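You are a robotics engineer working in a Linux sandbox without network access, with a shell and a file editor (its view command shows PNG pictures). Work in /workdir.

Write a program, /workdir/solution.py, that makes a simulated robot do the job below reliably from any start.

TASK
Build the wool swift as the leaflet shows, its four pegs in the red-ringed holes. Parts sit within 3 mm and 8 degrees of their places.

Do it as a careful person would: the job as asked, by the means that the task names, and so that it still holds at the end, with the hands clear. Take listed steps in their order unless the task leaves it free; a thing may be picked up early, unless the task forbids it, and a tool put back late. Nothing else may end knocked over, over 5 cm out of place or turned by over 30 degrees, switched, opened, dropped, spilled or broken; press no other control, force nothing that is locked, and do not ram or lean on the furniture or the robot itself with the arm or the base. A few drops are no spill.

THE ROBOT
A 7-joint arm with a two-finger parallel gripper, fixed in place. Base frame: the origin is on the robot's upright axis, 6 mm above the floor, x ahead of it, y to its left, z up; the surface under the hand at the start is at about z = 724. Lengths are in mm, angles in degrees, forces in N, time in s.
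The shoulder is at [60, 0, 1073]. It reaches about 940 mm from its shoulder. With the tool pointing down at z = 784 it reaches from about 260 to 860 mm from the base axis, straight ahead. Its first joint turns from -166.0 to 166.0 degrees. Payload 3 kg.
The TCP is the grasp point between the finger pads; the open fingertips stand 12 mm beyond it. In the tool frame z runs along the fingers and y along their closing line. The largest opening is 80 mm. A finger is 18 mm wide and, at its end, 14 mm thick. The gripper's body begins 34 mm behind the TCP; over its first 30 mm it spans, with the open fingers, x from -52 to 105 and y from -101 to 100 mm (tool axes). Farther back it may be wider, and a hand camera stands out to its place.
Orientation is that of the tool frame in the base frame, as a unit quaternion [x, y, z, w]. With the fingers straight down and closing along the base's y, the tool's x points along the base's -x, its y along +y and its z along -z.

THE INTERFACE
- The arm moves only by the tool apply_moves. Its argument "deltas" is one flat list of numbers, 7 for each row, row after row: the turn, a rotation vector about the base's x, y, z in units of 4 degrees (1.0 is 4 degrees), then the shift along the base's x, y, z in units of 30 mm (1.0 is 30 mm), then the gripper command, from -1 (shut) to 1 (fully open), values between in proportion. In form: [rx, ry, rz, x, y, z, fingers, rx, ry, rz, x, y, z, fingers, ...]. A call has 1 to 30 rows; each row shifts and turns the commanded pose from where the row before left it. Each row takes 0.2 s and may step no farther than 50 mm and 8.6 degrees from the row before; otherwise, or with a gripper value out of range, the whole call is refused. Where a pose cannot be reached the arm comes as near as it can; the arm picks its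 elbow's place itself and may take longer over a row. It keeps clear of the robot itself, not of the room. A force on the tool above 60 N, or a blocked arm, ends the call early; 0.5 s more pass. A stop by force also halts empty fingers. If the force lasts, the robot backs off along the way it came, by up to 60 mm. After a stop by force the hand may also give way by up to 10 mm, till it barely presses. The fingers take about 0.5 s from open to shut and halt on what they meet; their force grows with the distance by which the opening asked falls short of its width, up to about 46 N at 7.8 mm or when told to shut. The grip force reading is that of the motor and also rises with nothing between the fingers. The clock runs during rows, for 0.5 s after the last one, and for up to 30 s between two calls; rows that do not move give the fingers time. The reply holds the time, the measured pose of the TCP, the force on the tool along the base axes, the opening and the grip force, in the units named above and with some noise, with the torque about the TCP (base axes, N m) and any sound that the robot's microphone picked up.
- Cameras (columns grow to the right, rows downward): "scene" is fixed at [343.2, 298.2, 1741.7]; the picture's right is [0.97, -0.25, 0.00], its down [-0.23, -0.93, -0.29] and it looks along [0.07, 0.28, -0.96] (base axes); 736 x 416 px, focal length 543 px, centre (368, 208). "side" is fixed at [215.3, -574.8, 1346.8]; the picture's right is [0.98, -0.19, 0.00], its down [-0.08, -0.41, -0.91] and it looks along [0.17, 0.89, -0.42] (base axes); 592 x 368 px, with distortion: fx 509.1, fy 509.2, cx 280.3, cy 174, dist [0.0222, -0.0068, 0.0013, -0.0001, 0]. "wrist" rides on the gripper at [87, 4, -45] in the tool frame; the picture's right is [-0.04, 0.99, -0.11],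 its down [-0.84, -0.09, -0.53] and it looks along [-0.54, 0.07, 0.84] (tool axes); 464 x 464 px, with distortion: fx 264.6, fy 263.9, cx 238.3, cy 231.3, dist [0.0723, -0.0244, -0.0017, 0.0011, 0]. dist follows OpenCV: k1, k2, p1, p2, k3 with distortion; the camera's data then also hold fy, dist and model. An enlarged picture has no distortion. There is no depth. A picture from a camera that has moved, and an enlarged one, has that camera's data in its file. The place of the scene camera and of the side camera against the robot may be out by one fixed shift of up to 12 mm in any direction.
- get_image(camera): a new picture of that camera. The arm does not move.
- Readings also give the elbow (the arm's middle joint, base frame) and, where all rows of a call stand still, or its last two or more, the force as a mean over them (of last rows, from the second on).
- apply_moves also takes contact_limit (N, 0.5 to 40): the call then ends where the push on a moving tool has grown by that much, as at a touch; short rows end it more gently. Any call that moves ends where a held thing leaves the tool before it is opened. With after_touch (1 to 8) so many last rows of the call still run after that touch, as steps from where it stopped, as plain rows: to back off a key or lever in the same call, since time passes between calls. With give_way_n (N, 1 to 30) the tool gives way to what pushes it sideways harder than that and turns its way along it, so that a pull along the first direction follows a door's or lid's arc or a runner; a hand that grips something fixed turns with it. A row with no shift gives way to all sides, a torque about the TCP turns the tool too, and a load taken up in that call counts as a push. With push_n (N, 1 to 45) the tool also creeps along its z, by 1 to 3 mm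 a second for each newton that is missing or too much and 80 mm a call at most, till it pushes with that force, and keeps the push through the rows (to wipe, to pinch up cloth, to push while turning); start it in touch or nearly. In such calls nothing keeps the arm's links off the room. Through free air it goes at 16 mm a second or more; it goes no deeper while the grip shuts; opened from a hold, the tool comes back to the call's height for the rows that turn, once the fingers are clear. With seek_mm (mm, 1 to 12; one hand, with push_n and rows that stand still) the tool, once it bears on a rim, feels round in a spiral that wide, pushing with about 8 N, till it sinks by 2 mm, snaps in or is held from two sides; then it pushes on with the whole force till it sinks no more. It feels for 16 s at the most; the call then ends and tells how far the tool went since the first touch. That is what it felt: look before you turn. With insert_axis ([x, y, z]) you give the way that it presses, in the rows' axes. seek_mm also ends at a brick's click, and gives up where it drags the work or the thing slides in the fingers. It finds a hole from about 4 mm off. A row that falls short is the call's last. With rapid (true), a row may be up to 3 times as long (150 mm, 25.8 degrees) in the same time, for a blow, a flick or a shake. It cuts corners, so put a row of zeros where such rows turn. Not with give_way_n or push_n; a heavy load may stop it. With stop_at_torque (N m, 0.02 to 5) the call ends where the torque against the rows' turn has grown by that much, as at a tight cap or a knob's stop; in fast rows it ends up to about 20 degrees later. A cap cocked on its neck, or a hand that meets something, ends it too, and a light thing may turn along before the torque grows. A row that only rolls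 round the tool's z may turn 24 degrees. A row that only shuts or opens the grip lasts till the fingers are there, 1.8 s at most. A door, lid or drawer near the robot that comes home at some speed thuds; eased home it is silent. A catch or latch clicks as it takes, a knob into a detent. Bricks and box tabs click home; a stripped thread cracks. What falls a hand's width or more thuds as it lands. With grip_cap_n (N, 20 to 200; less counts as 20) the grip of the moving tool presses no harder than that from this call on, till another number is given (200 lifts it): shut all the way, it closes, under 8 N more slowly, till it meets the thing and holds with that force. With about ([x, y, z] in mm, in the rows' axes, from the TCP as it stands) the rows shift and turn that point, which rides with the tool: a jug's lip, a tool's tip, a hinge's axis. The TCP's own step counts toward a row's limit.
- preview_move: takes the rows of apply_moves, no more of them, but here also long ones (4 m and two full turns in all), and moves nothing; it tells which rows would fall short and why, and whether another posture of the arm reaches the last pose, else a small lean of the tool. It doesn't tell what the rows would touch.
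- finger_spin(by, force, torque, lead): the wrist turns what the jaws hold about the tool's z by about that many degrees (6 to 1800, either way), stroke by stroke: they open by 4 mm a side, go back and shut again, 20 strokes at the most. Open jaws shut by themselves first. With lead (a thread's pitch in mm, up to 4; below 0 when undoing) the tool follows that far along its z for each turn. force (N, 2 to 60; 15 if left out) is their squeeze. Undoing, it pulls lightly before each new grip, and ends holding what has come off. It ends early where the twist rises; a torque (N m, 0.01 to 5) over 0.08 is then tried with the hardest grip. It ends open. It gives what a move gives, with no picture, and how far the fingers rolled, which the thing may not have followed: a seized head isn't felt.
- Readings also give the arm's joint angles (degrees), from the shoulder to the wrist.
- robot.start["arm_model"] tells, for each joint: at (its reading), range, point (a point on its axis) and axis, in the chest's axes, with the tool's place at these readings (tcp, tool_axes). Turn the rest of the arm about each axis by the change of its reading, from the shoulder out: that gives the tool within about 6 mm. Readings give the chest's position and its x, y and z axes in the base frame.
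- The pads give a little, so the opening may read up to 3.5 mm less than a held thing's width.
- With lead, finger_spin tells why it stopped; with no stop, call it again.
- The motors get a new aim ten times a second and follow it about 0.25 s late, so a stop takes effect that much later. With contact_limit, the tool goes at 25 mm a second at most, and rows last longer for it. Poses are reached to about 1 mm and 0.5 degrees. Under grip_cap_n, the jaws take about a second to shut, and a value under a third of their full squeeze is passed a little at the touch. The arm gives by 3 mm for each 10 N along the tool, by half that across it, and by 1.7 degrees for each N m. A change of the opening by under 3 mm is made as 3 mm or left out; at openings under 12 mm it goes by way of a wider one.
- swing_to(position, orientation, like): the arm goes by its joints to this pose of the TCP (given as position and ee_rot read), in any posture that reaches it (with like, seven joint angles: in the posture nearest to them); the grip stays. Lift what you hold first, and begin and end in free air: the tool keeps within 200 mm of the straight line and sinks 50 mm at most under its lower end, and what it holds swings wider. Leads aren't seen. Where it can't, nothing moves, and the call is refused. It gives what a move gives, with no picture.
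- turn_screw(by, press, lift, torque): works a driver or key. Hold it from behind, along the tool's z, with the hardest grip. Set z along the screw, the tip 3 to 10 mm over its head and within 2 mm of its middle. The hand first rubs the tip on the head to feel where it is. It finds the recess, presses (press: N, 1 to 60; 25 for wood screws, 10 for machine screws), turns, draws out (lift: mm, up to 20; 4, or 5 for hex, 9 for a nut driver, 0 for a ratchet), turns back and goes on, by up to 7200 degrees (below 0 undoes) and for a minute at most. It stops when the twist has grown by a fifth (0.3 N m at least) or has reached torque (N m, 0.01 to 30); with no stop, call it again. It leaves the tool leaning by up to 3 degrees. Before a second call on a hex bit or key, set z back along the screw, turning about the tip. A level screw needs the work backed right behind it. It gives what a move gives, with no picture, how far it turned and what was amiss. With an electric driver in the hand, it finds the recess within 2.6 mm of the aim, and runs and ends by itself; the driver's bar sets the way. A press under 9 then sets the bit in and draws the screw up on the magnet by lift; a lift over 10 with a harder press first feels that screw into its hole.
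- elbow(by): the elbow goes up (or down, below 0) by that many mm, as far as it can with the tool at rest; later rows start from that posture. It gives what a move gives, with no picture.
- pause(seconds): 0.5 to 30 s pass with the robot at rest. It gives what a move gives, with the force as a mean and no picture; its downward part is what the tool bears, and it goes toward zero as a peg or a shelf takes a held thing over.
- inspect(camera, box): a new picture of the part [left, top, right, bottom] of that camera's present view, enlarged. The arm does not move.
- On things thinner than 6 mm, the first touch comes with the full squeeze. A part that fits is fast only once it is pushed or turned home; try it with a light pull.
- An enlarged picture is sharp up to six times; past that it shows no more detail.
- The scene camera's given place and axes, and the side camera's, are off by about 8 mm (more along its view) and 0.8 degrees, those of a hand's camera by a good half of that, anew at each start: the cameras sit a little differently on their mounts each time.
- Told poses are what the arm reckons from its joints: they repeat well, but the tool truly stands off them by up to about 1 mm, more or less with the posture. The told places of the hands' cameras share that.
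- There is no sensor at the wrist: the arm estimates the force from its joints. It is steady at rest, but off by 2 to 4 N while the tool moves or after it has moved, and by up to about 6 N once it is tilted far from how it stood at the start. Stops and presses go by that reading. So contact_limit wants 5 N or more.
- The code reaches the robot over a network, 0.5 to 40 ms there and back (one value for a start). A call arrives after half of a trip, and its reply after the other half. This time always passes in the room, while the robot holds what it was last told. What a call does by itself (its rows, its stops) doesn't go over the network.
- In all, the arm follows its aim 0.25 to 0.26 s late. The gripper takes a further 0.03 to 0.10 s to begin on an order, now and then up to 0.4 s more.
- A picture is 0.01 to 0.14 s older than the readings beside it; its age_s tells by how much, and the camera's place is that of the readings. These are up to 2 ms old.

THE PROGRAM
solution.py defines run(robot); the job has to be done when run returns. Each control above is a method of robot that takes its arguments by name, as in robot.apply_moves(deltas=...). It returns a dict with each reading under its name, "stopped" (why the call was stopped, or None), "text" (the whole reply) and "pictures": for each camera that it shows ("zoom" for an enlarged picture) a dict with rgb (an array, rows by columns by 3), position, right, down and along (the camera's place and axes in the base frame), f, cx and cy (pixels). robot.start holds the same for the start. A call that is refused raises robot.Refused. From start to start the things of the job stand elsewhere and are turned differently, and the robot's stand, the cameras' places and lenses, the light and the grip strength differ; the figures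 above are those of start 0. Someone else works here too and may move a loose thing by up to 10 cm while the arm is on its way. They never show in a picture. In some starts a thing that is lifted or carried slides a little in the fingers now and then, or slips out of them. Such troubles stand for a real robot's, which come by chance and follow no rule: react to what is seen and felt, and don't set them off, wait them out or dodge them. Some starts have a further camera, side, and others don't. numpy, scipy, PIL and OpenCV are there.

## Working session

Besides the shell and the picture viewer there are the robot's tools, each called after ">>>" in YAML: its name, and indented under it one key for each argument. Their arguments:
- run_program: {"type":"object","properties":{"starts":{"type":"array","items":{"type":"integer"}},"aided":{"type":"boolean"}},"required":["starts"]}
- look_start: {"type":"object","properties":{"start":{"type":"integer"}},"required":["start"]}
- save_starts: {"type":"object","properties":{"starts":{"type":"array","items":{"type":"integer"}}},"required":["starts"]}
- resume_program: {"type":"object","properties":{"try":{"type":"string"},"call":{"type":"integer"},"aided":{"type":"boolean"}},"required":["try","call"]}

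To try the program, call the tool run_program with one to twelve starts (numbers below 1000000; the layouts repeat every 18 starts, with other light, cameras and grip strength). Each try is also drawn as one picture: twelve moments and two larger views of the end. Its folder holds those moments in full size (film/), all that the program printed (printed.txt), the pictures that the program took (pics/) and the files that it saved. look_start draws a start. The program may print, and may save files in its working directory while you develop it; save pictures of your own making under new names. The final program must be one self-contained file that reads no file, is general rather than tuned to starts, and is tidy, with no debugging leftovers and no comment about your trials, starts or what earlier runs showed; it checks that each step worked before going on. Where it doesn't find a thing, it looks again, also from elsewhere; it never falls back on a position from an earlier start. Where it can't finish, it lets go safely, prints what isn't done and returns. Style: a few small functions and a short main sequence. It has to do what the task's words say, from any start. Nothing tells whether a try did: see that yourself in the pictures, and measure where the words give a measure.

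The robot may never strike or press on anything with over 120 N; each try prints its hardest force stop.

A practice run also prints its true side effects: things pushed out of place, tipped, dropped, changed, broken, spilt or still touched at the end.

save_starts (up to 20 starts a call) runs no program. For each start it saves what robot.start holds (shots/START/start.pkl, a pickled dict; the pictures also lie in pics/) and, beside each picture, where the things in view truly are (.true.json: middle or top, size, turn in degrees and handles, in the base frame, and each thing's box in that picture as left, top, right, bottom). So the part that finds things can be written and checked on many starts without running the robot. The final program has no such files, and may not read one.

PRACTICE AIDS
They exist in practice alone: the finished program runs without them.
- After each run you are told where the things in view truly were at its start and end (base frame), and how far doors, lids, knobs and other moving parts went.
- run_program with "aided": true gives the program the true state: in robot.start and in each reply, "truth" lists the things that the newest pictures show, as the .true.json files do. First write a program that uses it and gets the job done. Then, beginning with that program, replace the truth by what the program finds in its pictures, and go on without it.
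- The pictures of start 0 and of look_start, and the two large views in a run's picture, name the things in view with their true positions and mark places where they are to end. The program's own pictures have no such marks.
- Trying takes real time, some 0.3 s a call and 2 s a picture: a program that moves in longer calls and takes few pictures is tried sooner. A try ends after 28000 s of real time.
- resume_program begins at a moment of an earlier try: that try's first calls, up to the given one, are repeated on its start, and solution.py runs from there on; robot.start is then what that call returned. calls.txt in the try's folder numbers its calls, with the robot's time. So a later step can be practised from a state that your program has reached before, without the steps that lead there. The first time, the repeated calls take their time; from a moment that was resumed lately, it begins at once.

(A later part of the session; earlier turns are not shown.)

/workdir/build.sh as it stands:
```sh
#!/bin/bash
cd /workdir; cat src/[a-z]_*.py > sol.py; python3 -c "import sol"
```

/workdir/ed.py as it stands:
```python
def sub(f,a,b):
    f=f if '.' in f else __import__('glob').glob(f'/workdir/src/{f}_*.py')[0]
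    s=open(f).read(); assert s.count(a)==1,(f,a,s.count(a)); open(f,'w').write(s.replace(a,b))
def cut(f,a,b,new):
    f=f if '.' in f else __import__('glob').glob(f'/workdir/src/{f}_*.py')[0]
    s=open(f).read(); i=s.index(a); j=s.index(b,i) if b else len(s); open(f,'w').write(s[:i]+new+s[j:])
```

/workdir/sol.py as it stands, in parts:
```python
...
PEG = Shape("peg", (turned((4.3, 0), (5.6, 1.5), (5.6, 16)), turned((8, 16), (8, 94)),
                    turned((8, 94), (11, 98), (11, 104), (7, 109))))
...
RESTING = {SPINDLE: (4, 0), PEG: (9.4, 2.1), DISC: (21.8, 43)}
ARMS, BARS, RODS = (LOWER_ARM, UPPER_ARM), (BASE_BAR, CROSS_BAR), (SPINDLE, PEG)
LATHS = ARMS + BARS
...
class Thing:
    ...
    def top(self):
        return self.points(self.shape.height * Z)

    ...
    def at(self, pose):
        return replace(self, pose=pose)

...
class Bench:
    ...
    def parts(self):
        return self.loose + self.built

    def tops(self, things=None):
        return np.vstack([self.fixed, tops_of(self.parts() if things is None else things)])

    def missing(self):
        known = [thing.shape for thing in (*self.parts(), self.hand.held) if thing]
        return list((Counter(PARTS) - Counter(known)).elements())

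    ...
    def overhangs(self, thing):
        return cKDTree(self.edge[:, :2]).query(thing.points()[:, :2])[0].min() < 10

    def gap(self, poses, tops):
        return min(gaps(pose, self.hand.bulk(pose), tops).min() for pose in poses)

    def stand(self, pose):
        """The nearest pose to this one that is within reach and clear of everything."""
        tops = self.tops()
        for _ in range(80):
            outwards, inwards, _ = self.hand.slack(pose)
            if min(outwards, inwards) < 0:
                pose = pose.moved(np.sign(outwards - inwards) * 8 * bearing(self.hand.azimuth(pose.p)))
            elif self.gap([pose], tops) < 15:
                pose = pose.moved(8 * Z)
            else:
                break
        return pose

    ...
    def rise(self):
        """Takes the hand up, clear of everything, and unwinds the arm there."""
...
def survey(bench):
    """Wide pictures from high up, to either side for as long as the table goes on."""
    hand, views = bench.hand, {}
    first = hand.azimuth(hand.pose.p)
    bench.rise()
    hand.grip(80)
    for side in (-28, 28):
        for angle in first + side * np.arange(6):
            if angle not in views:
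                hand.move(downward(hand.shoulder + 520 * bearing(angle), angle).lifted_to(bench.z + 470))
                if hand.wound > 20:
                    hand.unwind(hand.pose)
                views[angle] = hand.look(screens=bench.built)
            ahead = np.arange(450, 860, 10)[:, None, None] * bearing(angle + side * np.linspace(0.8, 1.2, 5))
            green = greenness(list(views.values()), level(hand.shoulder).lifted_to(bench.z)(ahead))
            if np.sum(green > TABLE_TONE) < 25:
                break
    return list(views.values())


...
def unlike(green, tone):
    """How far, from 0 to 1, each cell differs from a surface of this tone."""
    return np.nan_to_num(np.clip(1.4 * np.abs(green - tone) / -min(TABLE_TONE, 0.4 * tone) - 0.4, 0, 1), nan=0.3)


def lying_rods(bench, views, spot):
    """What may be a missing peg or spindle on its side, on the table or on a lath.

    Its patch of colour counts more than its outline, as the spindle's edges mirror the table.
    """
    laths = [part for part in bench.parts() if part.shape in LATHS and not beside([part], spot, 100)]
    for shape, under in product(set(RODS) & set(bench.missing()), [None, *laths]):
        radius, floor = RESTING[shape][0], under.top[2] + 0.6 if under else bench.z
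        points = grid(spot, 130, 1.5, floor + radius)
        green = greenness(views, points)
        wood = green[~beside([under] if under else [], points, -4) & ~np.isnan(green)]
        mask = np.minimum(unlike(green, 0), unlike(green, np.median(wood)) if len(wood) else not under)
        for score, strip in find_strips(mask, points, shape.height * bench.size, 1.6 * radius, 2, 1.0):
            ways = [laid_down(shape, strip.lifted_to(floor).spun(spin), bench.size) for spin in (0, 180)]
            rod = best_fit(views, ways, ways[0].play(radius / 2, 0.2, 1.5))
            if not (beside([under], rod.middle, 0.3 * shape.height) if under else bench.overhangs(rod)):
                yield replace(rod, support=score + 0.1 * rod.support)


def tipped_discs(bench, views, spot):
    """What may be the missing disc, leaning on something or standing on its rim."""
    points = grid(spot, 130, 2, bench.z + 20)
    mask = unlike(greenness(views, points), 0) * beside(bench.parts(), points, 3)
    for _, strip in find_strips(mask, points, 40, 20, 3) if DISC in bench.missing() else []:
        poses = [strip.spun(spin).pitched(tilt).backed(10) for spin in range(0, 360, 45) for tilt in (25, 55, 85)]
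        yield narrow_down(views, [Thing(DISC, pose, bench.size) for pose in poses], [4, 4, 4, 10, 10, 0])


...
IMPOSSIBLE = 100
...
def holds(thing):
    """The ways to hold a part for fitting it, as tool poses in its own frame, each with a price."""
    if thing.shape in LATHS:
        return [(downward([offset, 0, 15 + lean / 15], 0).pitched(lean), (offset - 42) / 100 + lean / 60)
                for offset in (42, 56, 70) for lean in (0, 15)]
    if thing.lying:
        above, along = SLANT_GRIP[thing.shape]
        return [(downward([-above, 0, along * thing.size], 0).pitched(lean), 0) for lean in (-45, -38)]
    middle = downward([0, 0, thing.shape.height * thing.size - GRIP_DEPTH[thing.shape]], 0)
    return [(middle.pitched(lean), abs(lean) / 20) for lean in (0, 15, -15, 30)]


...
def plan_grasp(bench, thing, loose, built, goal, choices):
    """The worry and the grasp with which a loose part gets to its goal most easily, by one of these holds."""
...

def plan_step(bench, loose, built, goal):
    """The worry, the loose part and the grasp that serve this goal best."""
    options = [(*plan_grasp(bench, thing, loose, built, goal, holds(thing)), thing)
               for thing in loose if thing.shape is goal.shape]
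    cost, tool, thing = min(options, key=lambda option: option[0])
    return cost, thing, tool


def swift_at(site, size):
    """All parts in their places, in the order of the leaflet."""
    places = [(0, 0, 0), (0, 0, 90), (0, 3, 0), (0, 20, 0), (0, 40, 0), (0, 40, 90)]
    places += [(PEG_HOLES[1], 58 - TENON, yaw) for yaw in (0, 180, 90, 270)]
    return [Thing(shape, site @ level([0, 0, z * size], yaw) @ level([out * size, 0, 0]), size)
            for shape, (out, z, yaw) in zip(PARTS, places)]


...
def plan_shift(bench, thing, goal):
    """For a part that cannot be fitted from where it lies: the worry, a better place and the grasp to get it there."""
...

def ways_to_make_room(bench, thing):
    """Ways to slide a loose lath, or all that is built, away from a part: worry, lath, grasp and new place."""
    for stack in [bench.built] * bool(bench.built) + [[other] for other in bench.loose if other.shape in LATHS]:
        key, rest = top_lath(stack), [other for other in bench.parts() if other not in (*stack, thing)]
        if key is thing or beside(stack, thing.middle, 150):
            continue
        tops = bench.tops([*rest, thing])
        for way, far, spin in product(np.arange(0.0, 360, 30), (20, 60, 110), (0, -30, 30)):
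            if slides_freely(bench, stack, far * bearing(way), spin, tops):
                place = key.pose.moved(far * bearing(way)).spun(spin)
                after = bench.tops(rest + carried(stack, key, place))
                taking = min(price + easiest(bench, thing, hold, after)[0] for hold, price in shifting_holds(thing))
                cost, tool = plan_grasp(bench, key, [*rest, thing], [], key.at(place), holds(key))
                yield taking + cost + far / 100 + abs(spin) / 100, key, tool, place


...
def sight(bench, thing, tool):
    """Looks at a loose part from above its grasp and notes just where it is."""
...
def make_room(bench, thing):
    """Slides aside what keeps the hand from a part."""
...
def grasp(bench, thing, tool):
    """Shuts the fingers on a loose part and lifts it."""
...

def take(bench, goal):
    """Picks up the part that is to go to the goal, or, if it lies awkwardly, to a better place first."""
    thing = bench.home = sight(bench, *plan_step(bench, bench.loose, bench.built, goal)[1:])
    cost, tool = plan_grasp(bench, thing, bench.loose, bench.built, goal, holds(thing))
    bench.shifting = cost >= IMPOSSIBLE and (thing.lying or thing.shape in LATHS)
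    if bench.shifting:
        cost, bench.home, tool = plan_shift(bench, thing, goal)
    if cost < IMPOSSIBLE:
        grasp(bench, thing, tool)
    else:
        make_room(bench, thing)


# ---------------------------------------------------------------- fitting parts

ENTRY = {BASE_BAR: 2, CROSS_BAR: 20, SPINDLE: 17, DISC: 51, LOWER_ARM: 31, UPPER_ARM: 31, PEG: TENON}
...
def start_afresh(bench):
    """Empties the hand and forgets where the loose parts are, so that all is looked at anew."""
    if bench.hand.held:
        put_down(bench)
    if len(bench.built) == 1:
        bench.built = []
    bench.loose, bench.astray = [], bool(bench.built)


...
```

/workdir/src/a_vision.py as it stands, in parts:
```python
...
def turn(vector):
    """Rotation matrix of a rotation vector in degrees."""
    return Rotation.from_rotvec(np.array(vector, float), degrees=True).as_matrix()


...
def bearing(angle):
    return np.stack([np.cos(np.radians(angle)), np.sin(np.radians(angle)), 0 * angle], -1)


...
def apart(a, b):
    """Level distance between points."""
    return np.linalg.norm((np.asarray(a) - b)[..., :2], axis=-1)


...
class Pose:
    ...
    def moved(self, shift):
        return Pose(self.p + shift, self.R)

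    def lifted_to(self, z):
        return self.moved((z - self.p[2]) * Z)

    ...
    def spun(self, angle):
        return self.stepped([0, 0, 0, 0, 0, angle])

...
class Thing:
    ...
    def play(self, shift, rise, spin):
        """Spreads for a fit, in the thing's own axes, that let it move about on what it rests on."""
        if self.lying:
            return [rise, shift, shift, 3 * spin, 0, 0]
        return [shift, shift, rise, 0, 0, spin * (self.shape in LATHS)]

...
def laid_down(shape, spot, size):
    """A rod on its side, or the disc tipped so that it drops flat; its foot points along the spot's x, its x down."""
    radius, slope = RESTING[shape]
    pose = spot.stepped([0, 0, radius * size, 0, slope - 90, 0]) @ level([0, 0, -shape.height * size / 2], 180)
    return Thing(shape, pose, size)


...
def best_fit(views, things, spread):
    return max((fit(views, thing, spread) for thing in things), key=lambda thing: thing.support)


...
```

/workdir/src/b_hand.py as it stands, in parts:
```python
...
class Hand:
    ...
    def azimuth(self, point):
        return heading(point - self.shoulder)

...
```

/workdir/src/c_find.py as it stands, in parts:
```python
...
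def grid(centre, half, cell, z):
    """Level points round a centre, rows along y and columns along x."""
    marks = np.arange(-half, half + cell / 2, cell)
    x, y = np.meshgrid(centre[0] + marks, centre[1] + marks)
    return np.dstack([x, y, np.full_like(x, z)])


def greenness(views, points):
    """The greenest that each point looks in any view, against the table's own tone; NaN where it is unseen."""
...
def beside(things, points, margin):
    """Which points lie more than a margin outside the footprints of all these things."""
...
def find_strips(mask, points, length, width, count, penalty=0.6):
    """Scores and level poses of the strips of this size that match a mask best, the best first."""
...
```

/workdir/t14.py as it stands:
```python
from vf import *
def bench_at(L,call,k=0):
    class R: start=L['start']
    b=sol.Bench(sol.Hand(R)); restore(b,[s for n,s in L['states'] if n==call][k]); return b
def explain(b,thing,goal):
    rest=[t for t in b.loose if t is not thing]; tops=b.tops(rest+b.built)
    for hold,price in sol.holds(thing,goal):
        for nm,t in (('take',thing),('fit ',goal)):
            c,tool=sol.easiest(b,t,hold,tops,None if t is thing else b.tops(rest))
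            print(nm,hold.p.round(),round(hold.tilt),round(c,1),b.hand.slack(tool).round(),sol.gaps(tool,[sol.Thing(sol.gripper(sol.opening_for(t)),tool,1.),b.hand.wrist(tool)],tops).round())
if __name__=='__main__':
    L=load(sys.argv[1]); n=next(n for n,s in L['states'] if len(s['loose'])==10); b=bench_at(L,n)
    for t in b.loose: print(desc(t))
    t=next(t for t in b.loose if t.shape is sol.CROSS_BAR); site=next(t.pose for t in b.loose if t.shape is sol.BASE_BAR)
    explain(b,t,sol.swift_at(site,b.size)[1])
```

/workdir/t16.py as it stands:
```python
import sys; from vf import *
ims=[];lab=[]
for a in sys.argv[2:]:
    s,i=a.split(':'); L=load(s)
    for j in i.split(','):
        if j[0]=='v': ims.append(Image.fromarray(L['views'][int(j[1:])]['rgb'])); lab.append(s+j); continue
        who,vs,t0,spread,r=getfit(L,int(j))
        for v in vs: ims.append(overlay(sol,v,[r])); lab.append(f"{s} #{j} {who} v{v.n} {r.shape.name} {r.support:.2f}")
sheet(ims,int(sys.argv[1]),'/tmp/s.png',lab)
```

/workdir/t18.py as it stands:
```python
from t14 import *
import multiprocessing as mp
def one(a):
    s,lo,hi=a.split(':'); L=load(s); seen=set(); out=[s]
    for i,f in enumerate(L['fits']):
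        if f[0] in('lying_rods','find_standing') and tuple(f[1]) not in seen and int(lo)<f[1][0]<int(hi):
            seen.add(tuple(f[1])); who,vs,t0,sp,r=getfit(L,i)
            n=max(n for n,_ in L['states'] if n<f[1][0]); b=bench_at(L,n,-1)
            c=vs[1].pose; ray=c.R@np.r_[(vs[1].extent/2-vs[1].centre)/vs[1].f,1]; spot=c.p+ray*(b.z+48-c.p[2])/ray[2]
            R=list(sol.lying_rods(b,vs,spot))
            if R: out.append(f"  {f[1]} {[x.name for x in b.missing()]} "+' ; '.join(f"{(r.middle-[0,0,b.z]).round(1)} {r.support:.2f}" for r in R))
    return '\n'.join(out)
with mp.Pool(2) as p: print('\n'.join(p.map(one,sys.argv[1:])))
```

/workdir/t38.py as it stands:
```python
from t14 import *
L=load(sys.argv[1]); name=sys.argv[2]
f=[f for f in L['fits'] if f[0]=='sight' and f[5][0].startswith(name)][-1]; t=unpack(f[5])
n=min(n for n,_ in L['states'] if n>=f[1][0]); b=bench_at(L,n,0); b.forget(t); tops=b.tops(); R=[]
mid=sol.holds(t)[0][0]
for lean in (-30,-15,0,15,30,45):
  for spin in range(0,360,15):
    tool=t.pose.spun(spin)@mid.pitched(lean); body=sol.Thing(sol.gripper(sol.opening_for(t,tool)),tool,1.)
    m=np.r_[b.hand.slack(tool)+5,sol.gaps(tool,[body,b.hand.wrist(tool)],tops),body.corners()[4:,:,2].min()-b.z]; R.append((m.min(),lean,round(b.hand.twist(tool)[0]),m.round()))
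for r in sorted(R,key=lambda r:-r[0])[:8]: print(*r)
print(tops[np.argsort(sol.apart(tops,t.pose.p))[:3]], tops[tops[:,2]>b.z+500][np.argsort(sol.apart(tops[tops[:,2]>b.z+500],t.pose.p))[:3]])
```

```bash
cd /workdir && python3 - <<'E'
from ed import *
sub('g','''    if len(bench.built) == 1:''','''    bench.rise()
    if len(bench.built) == 1:''')
sub('d','''            if min(outwards, inwards) < 0:
                pose = pose.moved(np.sign(outwards - inwards) * 8 * bearing(self.hand.azimuth(pose.p)))
            elif self.gap([pose], tops) < 15:
                pose = pose.moved(8 * Z)''','''            ahead = bearing(self.hand.azimuth(pose.p))
            if min(outwards, inwards) < 0:
                pose = pose.moved(8 * np.sign(outwards - inwards) * ahead)
            elif self.gap([pose], tops) < 15:
                pose = pose.moved(8 * (Z if pose.p[2] < self.z + 320 else -ahead))''')
sub('e','for lean in (0, 15, -15, 30)]','for lean in (0, 8, 15, -15, 30)]')
cut('e','def plan_step','def swift_at','''def ways_round(thing):
    """A part, and the same turned end for end if it lies on its side and its ends are alike."""
    other = thing.at(Pose(thing.top, thing.pose.R @ turn(180 * X)))
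    return [thing, other] if thing.lying and thing.shape is not PEG else [thing]


def plan_step(bench, loose, built, goal, among):
    """The worry, the part among these and the grasp that serve this goal best."""
    options = [(*plan_grasp(bench, way, loose, built, goal, holds(way)), way)
               for thing in among if thing.shape is goal.shape for way in ways_round(thing)]
    cost, tool, thing = min(options, key=lambda option: option[0])
    return cost, thing, tool


''')
sub('e','plan_step(bench, loose, built, goal)\n        if goal.shape in BARS','plan_step(bench, loose, built, goal, loose)\n        if goal.shape in BARS')
sub('f','''    thing = bench.home = sight(bench, *plan_step(bench, bench.loose, bench.built, goal)[1:])
    cost, tool = plan_grasp(bench, thing, bench.loose, bench.built, goal, holds(thing))
    bench.shifting = cost''','''    seen = sight(bench, *plan_step(bench, bench.loose, bench.built, goal, bench.loose)[1:])
    cost, thing, tool = plan_step(bench, bench.loose, bench.built, goal, [seen])
    bench.home, bench.shifting = thing, cost''')
sub('f','        make_room(bench, thing)','        make_room(bench, seen)')
cut('d','def lying_rods','def tipped_discs','''def rod_strips(views, points, shape, size, lath):
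    """Strips of a rod's size that have neither the table's colour nor that of a lath close by."""
    green = greenness(views, points)
    wood = green[~beside([lath] if lath else [], points, -4) & ~np.isnan(green)]
    mask = np.minimum(unlike(green, 0), unlike(green, np.median(wood)) if len(wood) else not lath)
    return find_strips(mask, points, shape.height * size, 1.6 * RESTING[shape][0], 2, 1.0)


def lying_rods(bench, views, spot):
    """What may be a missing peg or spindle on its side: in the open, beside a lath or on one.

    Its patch of colour counts more than its outline, as the spindle's edges mirror the table.
    """
    laths = [part for part in bench.parts() if part.shape in LATHS and not beside([part], spot, 100)]
    places = [(None, bench.z), *((lath, floor) for lath in laths for floor in (bench.z, lath.top[2] + 0.6))]
    for shape, (lath, floor) in product(set(RODS) & set(bench.missing()), places):
        for score, strip in rod_strips(views, grid(spot, 130, 1.5, floor + RESTING[shape][0]), shape, bench.size, lath):
            ways = [laid_down(shape, strip.lifted_to(floor).spun(spin), bench.size) for spin in (0, 180)]
            rod = best_fit(views, ways, ways[0].play(RESTING[shape][0] / 2, 0.2, 1.5))
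            if is_borne(bench, rod, floor):
                yield replace(rod, support=score + 0.1 * rod.support)


''')
sub('d','def rod_strips','''def is_borne(bench, rod, floor):
    """Whether a rod can rest at this height: on the table, or with laths under both of its halves."""
    laths = [part for part in bench.parts() if abs(part.top[2] - floor) < 3]
    borne = ~beside(laths, np.linspace(rod.pose.p, rod.top, 20), 0)
    return borne[:11].any() and borne[9:].any() if laths else not bench.overhangs(rod)


def rod_strips''')
E
./build.sh; python3 t38.py 046_start57 spacer >/dev/null;  python3 t18.py 046_start56:136:340 036_start50:187:290 036_start40:106:200 046_start52:130:500 046_start53:170:400 046_start54:120:330 046_start58:130:600 046_start60:120:680 046_start62:140:300 | cut -c1-220
```

```text
046_start56
  [157, 159, 161] ['spindle'] [624.5 352.3   3.8] 0.55
  [193, 195, 197] ['spindle'] [425.9 507.4   3.7] 0.63
  [199, 201, 203] ['spindle'] [417.3 501.7   3.8] 0.59
  [205, 207, 209] ['spindle'] [412.2 497.2   3.8] 0.53
  [217, 219, 221] ['spindle'] [624.8 352.7   3.8] 0.55
  [249, 251, 253] ['spindle'] [625.  352.8   3.8] 0.56
  [255, 257, 259] ['spindle'] [505.3 570.9   3.8] 0.54
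  [261, 263, 265] ['spindle'] [421.6 698.8   3.8] 0.56
  [267, 269, 271] ['spindle'] [509.2 571.6   3.8] 0.55 ; [429.2 504.2   3.8] 0.50
  [273, 275, 277] ['spindle'] [509.2 571.3   3.8] 0.56 ; [429.7 511.5   3.8] 0.53
  [279, 281, 283] ['spindle'] [506.9 572.3   3.7] 0.74
  [285, 287, 289] ['spindle'] [402.4 704.1   3.8] 0.70
  [291, 293, 295] ['spindle'] [416.2 700.3   3.8] 0.56
  [297, 299, 301] ['spindle'] [434.9 511.6   3.7] 0.67 ; [462.2 577.1   3.8] 0.60
  [303, 305, 307] ['spindle'] [430.9 500.3   3.8] 0.63 ; [404.2 458.    3.8] 0.51
  [309, 311, 313] ['spindle'] [425.  508.1   3.8] 0.63 ; [506.2 577.4   3.8] 0.56
  [321, 323, 325] ['spindle'] [624.7 352.5   3.8] 0.55
  [327, 329, 331] ['spindle'] [506.7 571.3   3.8] 0.55
  [333, 335, 337] ['spindle'] [421.1 699.3   3.8] 0.54
036_start50
  [201, 203, 205] ['spindle'] [661.6 335.7   4. ] 0.50
  [231, 233, 235] ['spindle'] [437.2 315.4  22.7] 0.90
  [237, 239, 241] ['spindle'] [437.  315.6  22.7] 0.91
  [255, 257, 259] ['spindle'] [431.6 322.6  22.7] 0.57
  [261, 263, 265] ['spindle'] [422.1 329.8  22.6] 0.56
  [267, 269, 271] ['spindle'] [447.9 313.7  22.7] 0.72
  [273, 275, 277] ['spindle'] [442.7 309.3  22.7] 0.80
036_start40
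  [164, 166, 168] ['spindle'] [475.8 413.5   4. ] 0.94
046_start52
  [153, 155, 157] ['spindle'] [707.9 330.2   4.1] 0.54
  [201, 203, 205] ['spindle'] [333.5 574.2   4.1] 0.51
  [207, 209, 211] ['spindle'] [581.1 493.9  25.1] 0.67 ; [578.  476.8  25. ] 0.66
  [225, 227, 229] ['spindle'] [706.7 329.3   4.1] 0.52
  [269, 271, 273] ['spindle'] [707.5 330.2   4.1] 0.53
  [293, 295, 297] ['spindle'] [574.3 476.2  25.1] 0.61 ; [574.3 476.2  25.1] 0.61
  [323, 325, 327] ['spindle'] [579.2 492.4  25.1] 0.71 ; [579.2 492.4  25.1] 0.72
  [341, 343, 345] ['spindle'] [707.1 329.3   4.1] 0.53
  [389, 391, 393] ['spindle'] [772.  342.1   4.1] 0.50
  [407, 409, 411] ['spindle'] [150.6 756.8   4.1] 0.81
  [413, 415, 417] ['spindle'] [150.7 756.9   4.1] 0.87
  [419, 421, 423] ['spindle'] [147.8 755.3   4.1] 0.87 ; [147.8 755.3   4.1] 0.88
  [443, 445, 447] ['spindle'] [138.5 748.6   4.1] 0.66
  [449, 451, 453] ['spindle'] [137.7 744.3   4.1] 0.68 ; [137.7 744.3   4.1] 0.68
  [455, 457, 459] ['spindle'] [770.  344.1   4.1] 0.51
046_start53
  [204, 206, 208] ['spindle'] [574.1 269.    4.2] 0.56
  [210, 212, 214] ['spindle'] [574.7 268.    4.2] 0.82
  [216, 218, 220] ['spindle'] [765.7 403.9   4.2] 0.55
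  [240, 242, 244] ['spindle'] [574.2 269.5   4.2] 0.80
  [246, 248, 250] ['spindle'] [572.8 267.5   4.2] 0.81
  [252, 254, 256] ['spindle'] [827.4  71.5   4.2] 0.50
  [289, 291, 293] ['spindle'] [829.5  70.4   4.2] 0.50
  [301, 303, 305] ['spindle'] [574.7 268.5   4.2] 0.71
  [313, 315, 317] ['spindle'] [766.6 403.2   4.2] 0.54
  [337, 339, 341] ['spindle'] [573.4 272.7   4.2] 0.85
  [343, 345, 347] ['spindle'] [572.1 269.6   4.2] 0.80
  [390, 392, 394] ['spindle'] [827.8  72.1   4.2] 0.48
046_start54
  [141, 143, 145] ['spindle'] [621.7 293.5   3.9] 0.57
  [147, 149, 151] ['spindle'] [653.6 246.6   3.9] 0.66
  [153, 155, 157] ['spindle'] [661.2 244.    3.9] 0.67
  [159, 161, 163] ['spindle'] [657.3 246.4   3.9] 0.65
  [165, 167, 169] ['spindle'] [655.2 244.6   3.9] 0.59
  [177, 179, 181] ['spindle'] [651.6 362.6   3.9] 0.51
  [195, 197, 199] ['spindle'] [653.7 247.1   3.9] 0.66
  [201, 203, 205] ['spindle'] [622.6 292.2   3.9] 0.57
  [207, 209, 211] ['spindle'] [653.5 246.6   3.9] 0.66
  [238, 240, 242] ['spindle'] [570.6 496.3   3.9] 0.78 ; [622.7 293.    3.9] 0.58
  [250, 252, 254] ['spindle'] [574.8 501.7   3.9] 1.04
  [256, 258, 260] ['spindle'] [574.8 501.7   3.9] 1.05
  [287, 289, 291] ['spindle'] [621.1 293.9   3.9] 0.65
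  [299, 301, 303] ['spindle'] [653.6 136.4   3.9] 1.03
  [305, 307, 309] ['spindle'] [653.8 136.1   3.9] 1.02
046_start58
  [145, 147, 149] ['spindle'] [597.8 253.9   4. ] 0.58
  [151, 153, 155] ['spindle'] [547.2 348.7   4. ] 0.67
  [157, 159, 161] ['spindle'] [541.3 360.6   3.9] 0.94
  [189, 191, 193] ['spindle'] [598.3 253.4   4. ] 0.59
  [201, 203, 205] ['spindle'] [619.  498.8   3.9] 1.07
  [315, 317, 319] ['spindle', 'spacer disc', 'lower arm', 'upper arm', 'peg', 'peg', 'peg', 'peg'] [652.1 301.7   9.2] 0.58
  [533, 535, 537] ['peg'] [653.9 303.    9.2] 0.50 ; [699.6 363.    9. ] 0.49
  [539, 541, 543] ['peg'] [653.2 300.1   9.3] 0.53
  [545, 547, 549] ['peg'] [628.7 431.5   9.2] 1.01
  [551, 553, 555] ['peg'] [308.8 419.4   9.2] 1.03
  [563, 565, 567] ['peg'] [628.8 431.6   9.1] 1.03 ; [654.4 303.    9.3] 0.49
  [581, 583, 585] ['peg'] [705.2 357.6   9.3] 0.49
  [587, 589, 591] ['peg'] [652.  301.4   9.3] 0.52
  [593, 595, 597] ['peg'] [308.7 419.4   9.2] 1.02
046_start60
  [150, 152, 154] ['spindle'] [641.7 267.4   3.9] 0.52
  [187, 189, 191] ['spindle'] [641.7 267.3   3.9] 0.53
  [193, 195, 197] ['spindle'] [558.2 396.1   3.9] 0.97
  [231, 233, 235] ['spindle'] [641.7 267.7   3.9] 0.53
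  [237, 239, 241] ['spindle'] [480.2 261.6   4. ] 0.88
  [278, 280, 282] ['spindle', 'spacer disc', 'lower arm', 'upper arm', 'peg', 'peg', 'peg', 'peg'] [651.9 212.5   9.2] 0.50
  [284, 286, 288] ['spindle', 'spacer disc', 'lower arm', 'upper arm', 'peg', 'peg', 'peg', 'peg'] [650.9 209.4   9.3] 0.60 ; [642.  267.8   3.9] 0.53
  [296, 298, 300] ['spindle', 'spacer disc', 'lower arm', 'upper arm', 'peg', 'peg', 'peg', 'peg'] [707.3 257.5   9.4] 0.53
  [302, 304, 306] ['spindle', 'spacer disc', 'lower arm', 'upper arm', 'peg', 'peg', 'peg', 'peg'] [480.3 261.7   4. ] 0.87
  [432, 434, 436] ['peg'] [652.  212.5   9.3] 0.55 ; [646.3 266.8   9.3] 0.50
  [438, 440, 442] ['peg'] [571.5 544.4   9.2] 1.04 ; [571.5 544.4   9.2] 1.04
  [444, 446, 448] ['peg'] [650.8 209.3   9.3] 0.61
  [450, 452, 454] ['peg'] [571.5 544.4   9.2] 1.05
  [571, 573, 575] ['peg'] [651.1 212.    9.2] 0.49
  [577, 579, 581] ['peg'] [103.6 748.4   9.2] 1.04
  [583, 585, 587] ['peg'] [649.8 210.9   9.2] 0.51
  [589, 591, 593] ['peg'] [103.6 748.6   9.2] 1.05
  [618, 620, 622] ['peg'] [651.3 212.1   9.2] 0.50
  [624, 626, 628] ['peg'] [106.8 758.2   9.2] 1.05
  [630, 632, 634] ['peg'] [650.9 209.4   9.3] 0.51
  [636, 638, 640] ['peg'] [106.9 758.3   9.2] 1.05
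046_start62
  [176, 178, 180] ['spindle'] [357.9 562.5   3.9] 1.02
  [182, 184, 186] ['spindle'] [357.9 562.6   4. ] 1.01
  [228, 230, 232] ['spindle'] [518.7 578.    3.9] 1.04
  [234, 236, 238] ['spindle'] [518.2 578.2   4. ] 1.03
  [279, 282, 284] ['spindle'] [640.9 144.7   3.9] 1.01
  [287, 290, 292] ['spindle'] [640.8 144.8   3.9] 1.02
```

```bash
cd /workdir && python3 t16.py 3 046_start56:v193,v195,v197 046_start52:v325,v451 046_start54:v155 046_start53:v242 046_start56:v281,v287
```

```text
(no output)
```

View /tmp/s.png

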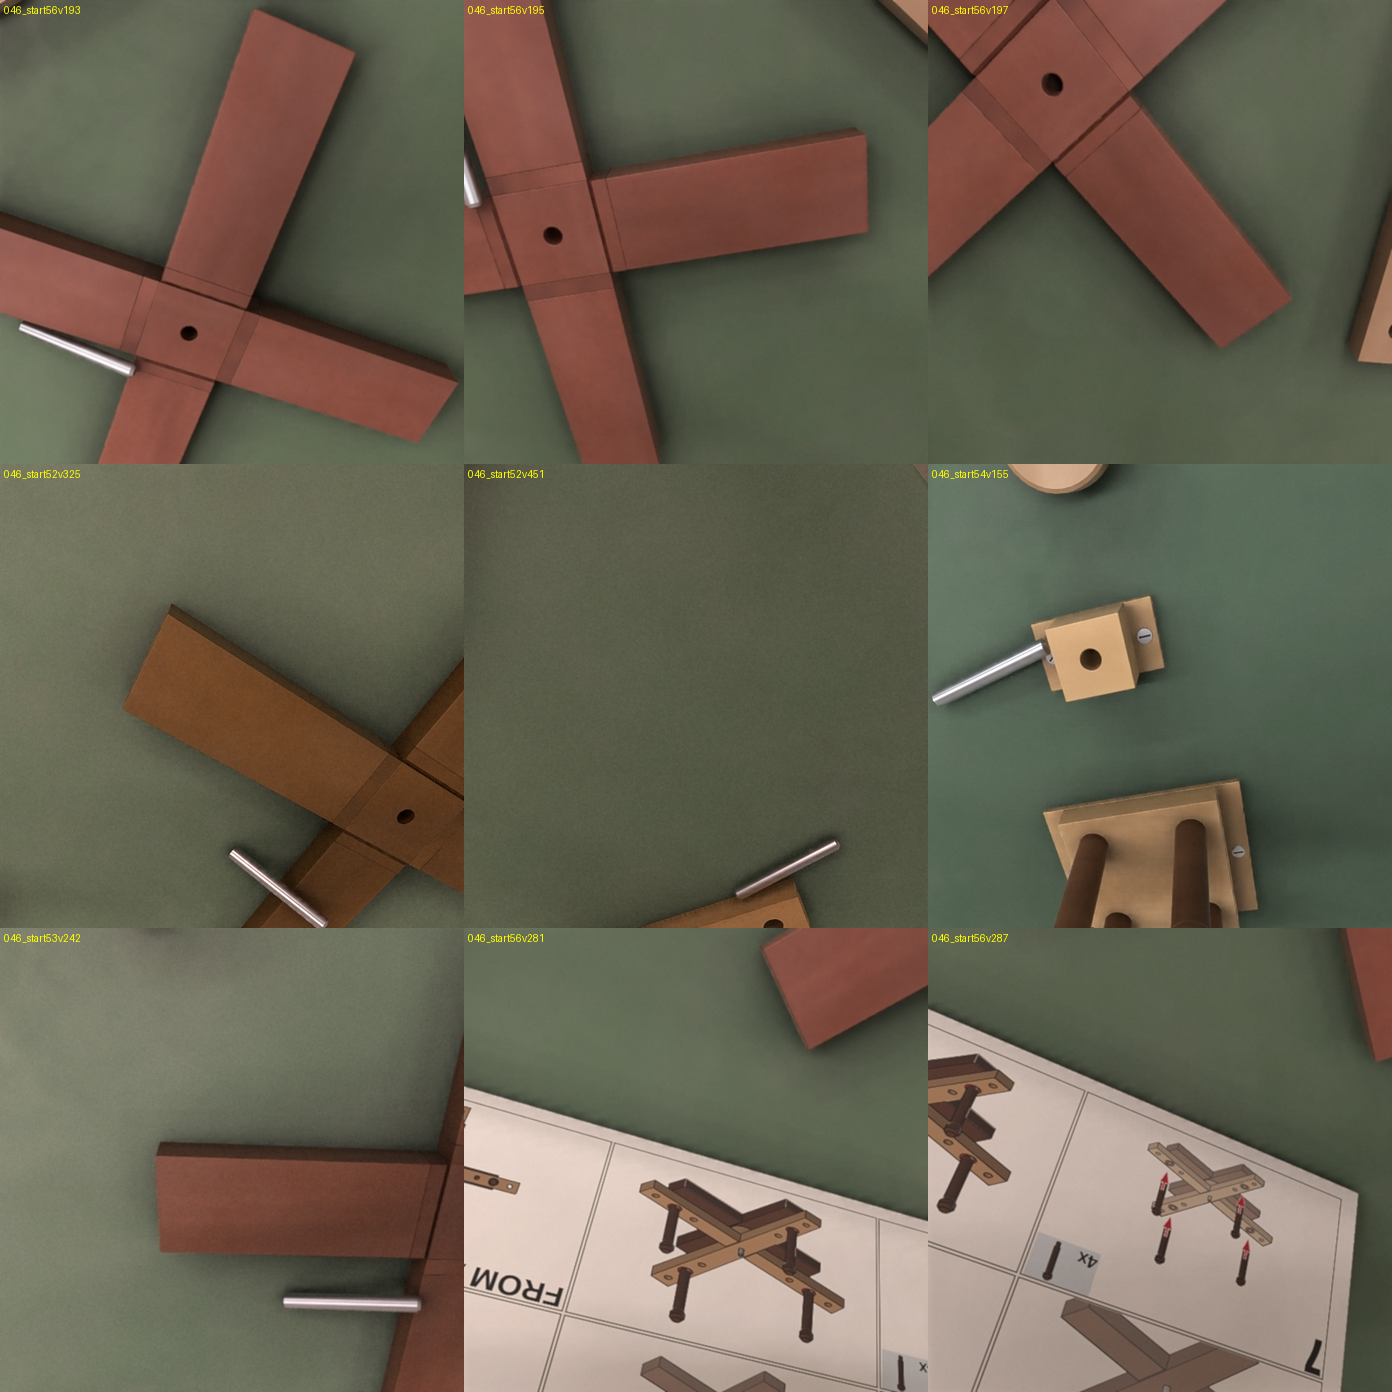

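```bash
cd /workdir && python3 - <<'E'
from ed import *
sub('d','''    """Whether a rod can rest at this height: on the table, or with laths under both of its halves."""
    laths = [part for part in bench.parts() if abs(part.top[2] - floor) < 3]
    borne = ~beside(laths, np.linspace(rod.pose.p, rod.top, 20), 0)
    return borne[:11].any() and borne[9:].any() if laths else not bench.overhangs(rod)''',
'''    """Whether a rod can rest at this height: on the free table, or with laths under both of its halves."""
    if floor == bench.z:
        return not bench.overhangs(rod) and apart(bench.fixed, rod.middle).min(initial=9) > 6
    laths = [part for part in bench.parts() if abs(part.top[2] - floor) < 3]
    borne = ~beside(laths, np.linspace(rod.pose.p, rod.top, 20), 0)
    return borne[:11].any() and borne[9:].any()''')
cut('f','def take(','# -----','''def take(bench, goal):
    """Picks up the part that is to go to the goal, or to a better place first if it lies awkwardly or may lean."""
    seen = sight(bench, *plan_step(bench, bench.loose, bench.built, goal, bench.loose)[1:])
    cost, bench.home, tool = plan_step(bench, bench.loose, bench.built, goal, [seen])
    hemmed_in = not beside([seen], bench.tops(set(bench.parts()) - {seen}), 10).all()
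    bench.shifting = (seen.lying and hemmed_in) or (cost >= IMPOSSIBLE and (seen.lying or seen.shape in LATHS))
    if bench.shifting:
        cost, bench.home, tool = plan_shift(bench, seen, goal)
    if cost < IMPOSSIBLE:
        grasp(bench, seen if bench.shifting else bench.home, tool)
    else:
        make_room(bench, seen)


''')
E
./build.sh; python3 t18.py 046_start56:136:340 036_start42:130:200 036_start48:0:700 046_start52:130:500 046_start53:170:400 046_start54:120:330 046_start58:130:600 046_start60:120:680  | cut -c1-220 | grep -v ' 1\.0\| 0\.9'
```

```text
046_start56
  [193, 195, 197] ['spindle'] [425.9 507.4   3.7] 0.63
  [199, 201, 203] ['spindle'] [417.3 501.7   3.8] 0.59
  [205, 207, 209] ['spindle'] [412.2 497.2   3.8] 0.53
  [255, 257, 259] ['spindle'] [505.3 570.9   3.8] 0.54
  [261, 263, 265] ['spindle'] [421.6 698.8   3.8] 0.56
  [267, 269, 271] ['spindle'] [509.2 571.6   3.8] 0.55 ; [429.2 504.2   3.8] 0.50
  [273, 275, 277] ['spindle'] [509.2 571.3   3.8] 0.56 ; [429.7 511.5   3.8] 0.53
  [279, 281, 283] ['spindle'] [506.9 572.3   3.7] 0.74
  [285, 287, 289] ['spindle'] [402.4 704.1   3.8] 0.70
  [291, 293, 295] ['spindle'] [416.2 700.3   3.8] 0.56
  [297, 299, 301] ['spindle'] [434.9 511.6   3.7] 0.67 ; [462.2 577.1   3.8] 0.60
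  [303, 305, 307] ['spindle'] [430.9 500.3   3.8] 0.63 ; [404.2 458.    3.8] 0.51
  [309, 311, 313] ['spindle'] [425.  508.1   3.8] 0.63 ; [506.2 577.4   3.8] 0.56
  [327, 329, 331] ['spindle'] [506.7 571.3   3.8] 0.55
  [333, 335, 337] ['spindle'] [421.1 699.3   3.8] 0.54
036_start42
036_start48
  [55, 57, 59] ['base bar', 'cross bar', 'spindle', 'spacer disc', 'lower arm', 'upper arm', 'peg', 'peg', 'peg', 'peg'] [656.  319.5   9. ] 0.50 ; [708.8 366.6   9. ] 0.50 ; [644.5 472.3   3.9] 0.53
  [61, 63, 65] ['base bar', 'cross bar', 'spindle', 'spacer disc', 'lower arm', 'upper arm', 'peg', 'peg', 'peg', 'peg'] [655.2 319.    9. ] 0.53
  [181, 183, 185] ['spindle'] [526.  371.    3.7] 0.48
  [388, 390, 392] ['peg'] [724.5 254.5   8.8] 0.61
  [400, 402, 404] ['peg'] [722.3 258.4   8.6] 0.61
  [406, 408, 410] ['peg'] [722.5 257.9   8.6] 0.60
  [442, 444, 446] ['peg'] [716.1 266.6   8.6] 0.54
  [448, 450, 452] ['peg'] [716.6 267.    8.4] 0.62
  [507, 509, 511] ['peg'] [724.6 254.3   8.8] 0.62
  [567, 569, 571] ['peg'] [724.8 254.3   8.8] 0.63
046_start52
  [201, 203, 205] ['spindle'] [333.5 574.2   4.1] 0.51
  [207, 209, 211] ['spindle'] [581.1 493.9  25.1] 0.67 ; [578.  476.8  25. ] 0.66
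  [293, 295, 297] ['spindle'] [574.3 476.2  25.1] 0.61 ; [574.3 476.2  25.1] 0.61
  [323, 325, 327] ['spindle'] [579.2 492.4  25.1] 0.71 ; [579.2 492.4  25.1] 0.72
  [407, 409, 411] ['spindle'] [150.6 756.8   4.1] 0.81
  [413, 415, 417] ['spindle'] [150.7 756.9   4.1] 0.87
  [419, 421, 423] ['spindle'] [147.8 755.3   4.1] 0.87 ; [147.8 755.3   4.1] 0.88
  [443, 445, 447] ['spindle'] [138.5 748.6   4.1] 0.66
  [449, 451, 453] ['spindle'] [137.7 744.3   4.1] 0.68 ; [137.7 744.3   4.1] 0.68
  [455, 457, 459] ['spindle'] [770.  344.1   4.1] 0.51
046_start53
  [204, 206, 208] ['spindle'] [574.1 269.    4.2] 0.56
  [210, 212, 214] ['spindle'] [574.7 268.    4.2] 0.82
  [240, 242, 244] ['spindle'] [574.2 269.5   4.2] 0.80
  [246, 248, 250] ['spindle'] [572.8 267.5   4.2] 0.81
  [252, 254, 256] ['spindle'] [827.4  71.5   4.2] 0.50
  [289, 291, 293] ['spindle'] [829.5  70.4   4.2] 0.50
  [301, 303, 305] ['spindle'] [574.7 268.5   4.2] 0.71
  [313, 315, 317] ['spindle'] [766.6 403.2   4.2] 0.54
  [337, 339, 341] ['spindle'] [573.4 272.7   4.2] 0.85
  [343, 345, 347] ['spindle'] [572.1 269.6   4.2] 0.80
046_start54
  [147, 149, 151] ['spindle'] [653.6 246.6   3.9] 0.66
  [153, 155, 157] ['spindle'] [661.2 244.    3.9] 0.67
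  [159, 161, 163] ['spindle'] [657.3 246.4   3.9] 0.65
  [165, 167, 169] ['spindle'] [655.2 244.6   3.9] 0.59
  [177, 179, 181] ['spindle'] [651.6 362.6   3.9] 0.51
  [195, 197, 199] ['spindle'] [653.7 247.1   3.9] 0.66
  [207, 209, 211] ['spindle'] [653.5 246.6   3.9] 0.66
  [238, 240, 242] ['spindle'] [570.6 496.3   3.9] 0.78
046_start58
  [145, 147, 149] ['spindle'] [597.8 253.9   4. ] 0.58
  [151, 153, 155] ['spindle'] [547.2 348.7   4. ] 0.67
046_start60
  [237, 239, 241] ['spindle'] [480.2 261.6   4. ] 0.88
  [302, 304, 306] ['spindle', 'spacer disc', 'lower arm', 'upper arm', 'peg', 'peg', 'peg', 'peg'] [480.3 261.7   4. ] 0.87
```

```bash
cd /workdir && ls && ./build.sh && wc -l sol.py && awk 'length>120' sol.py | head && cat solution.py && cat res.sh && cat stub.py
```

```text
__pycache__
base.py
build.sh
dbg.py
dev.py
ed.py
inj.py
lg.sh
mont.py
pics
res.sh
runs
safe_1.py
sh.py
shots
sm.sh
sol.py
solution.py
src
src_v1
src_v2
src_v3
src_v4
src_v5
src_v6
start0
stub.py
t1.py
t10.py
t11.py
t12.py
t13.py
t14.py
t15.py
t16.py
t17.py
t18.py
t19.py
t2.py
t20.py
t21.py
t22.py
t23.py
t24.py
t25.py
t26.py
t27.py
t28.py
t29.py
t3.py
t30.py
t31.py
t32.py
t33.py
t34.py
t35.py
t36.py
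t37.py
t38.py
t4.py
t5.py
t6.py
t7.py
t8.py
t9.py
vf.py
1655 sol.py
import sys; sys.path.insert(0,'/workdir')
from dev import *
def run(robot):
    sol.TRIES_PER_STEP=9
    drive(robot,hook=dropper({'spindle':0.75,'peg':0.15,'base bar':.25,'cross bar':.3,'spacer disc':.5,'lower arm':.3,'upper arm':.3}))
#!/bin/bash
cat > /workdir/solution.py <<F
import sys; sys.path.insert(0,'/workdir')
from dev import *
def run(robot):
    sol.TRIES_PER_STEP=${3:-5}
    drive(robot,resume=('$1',$2))
F
import sys; sys.path.insert(0,'/workdir')
from dev import *
def run(robot): drive(robot)
```

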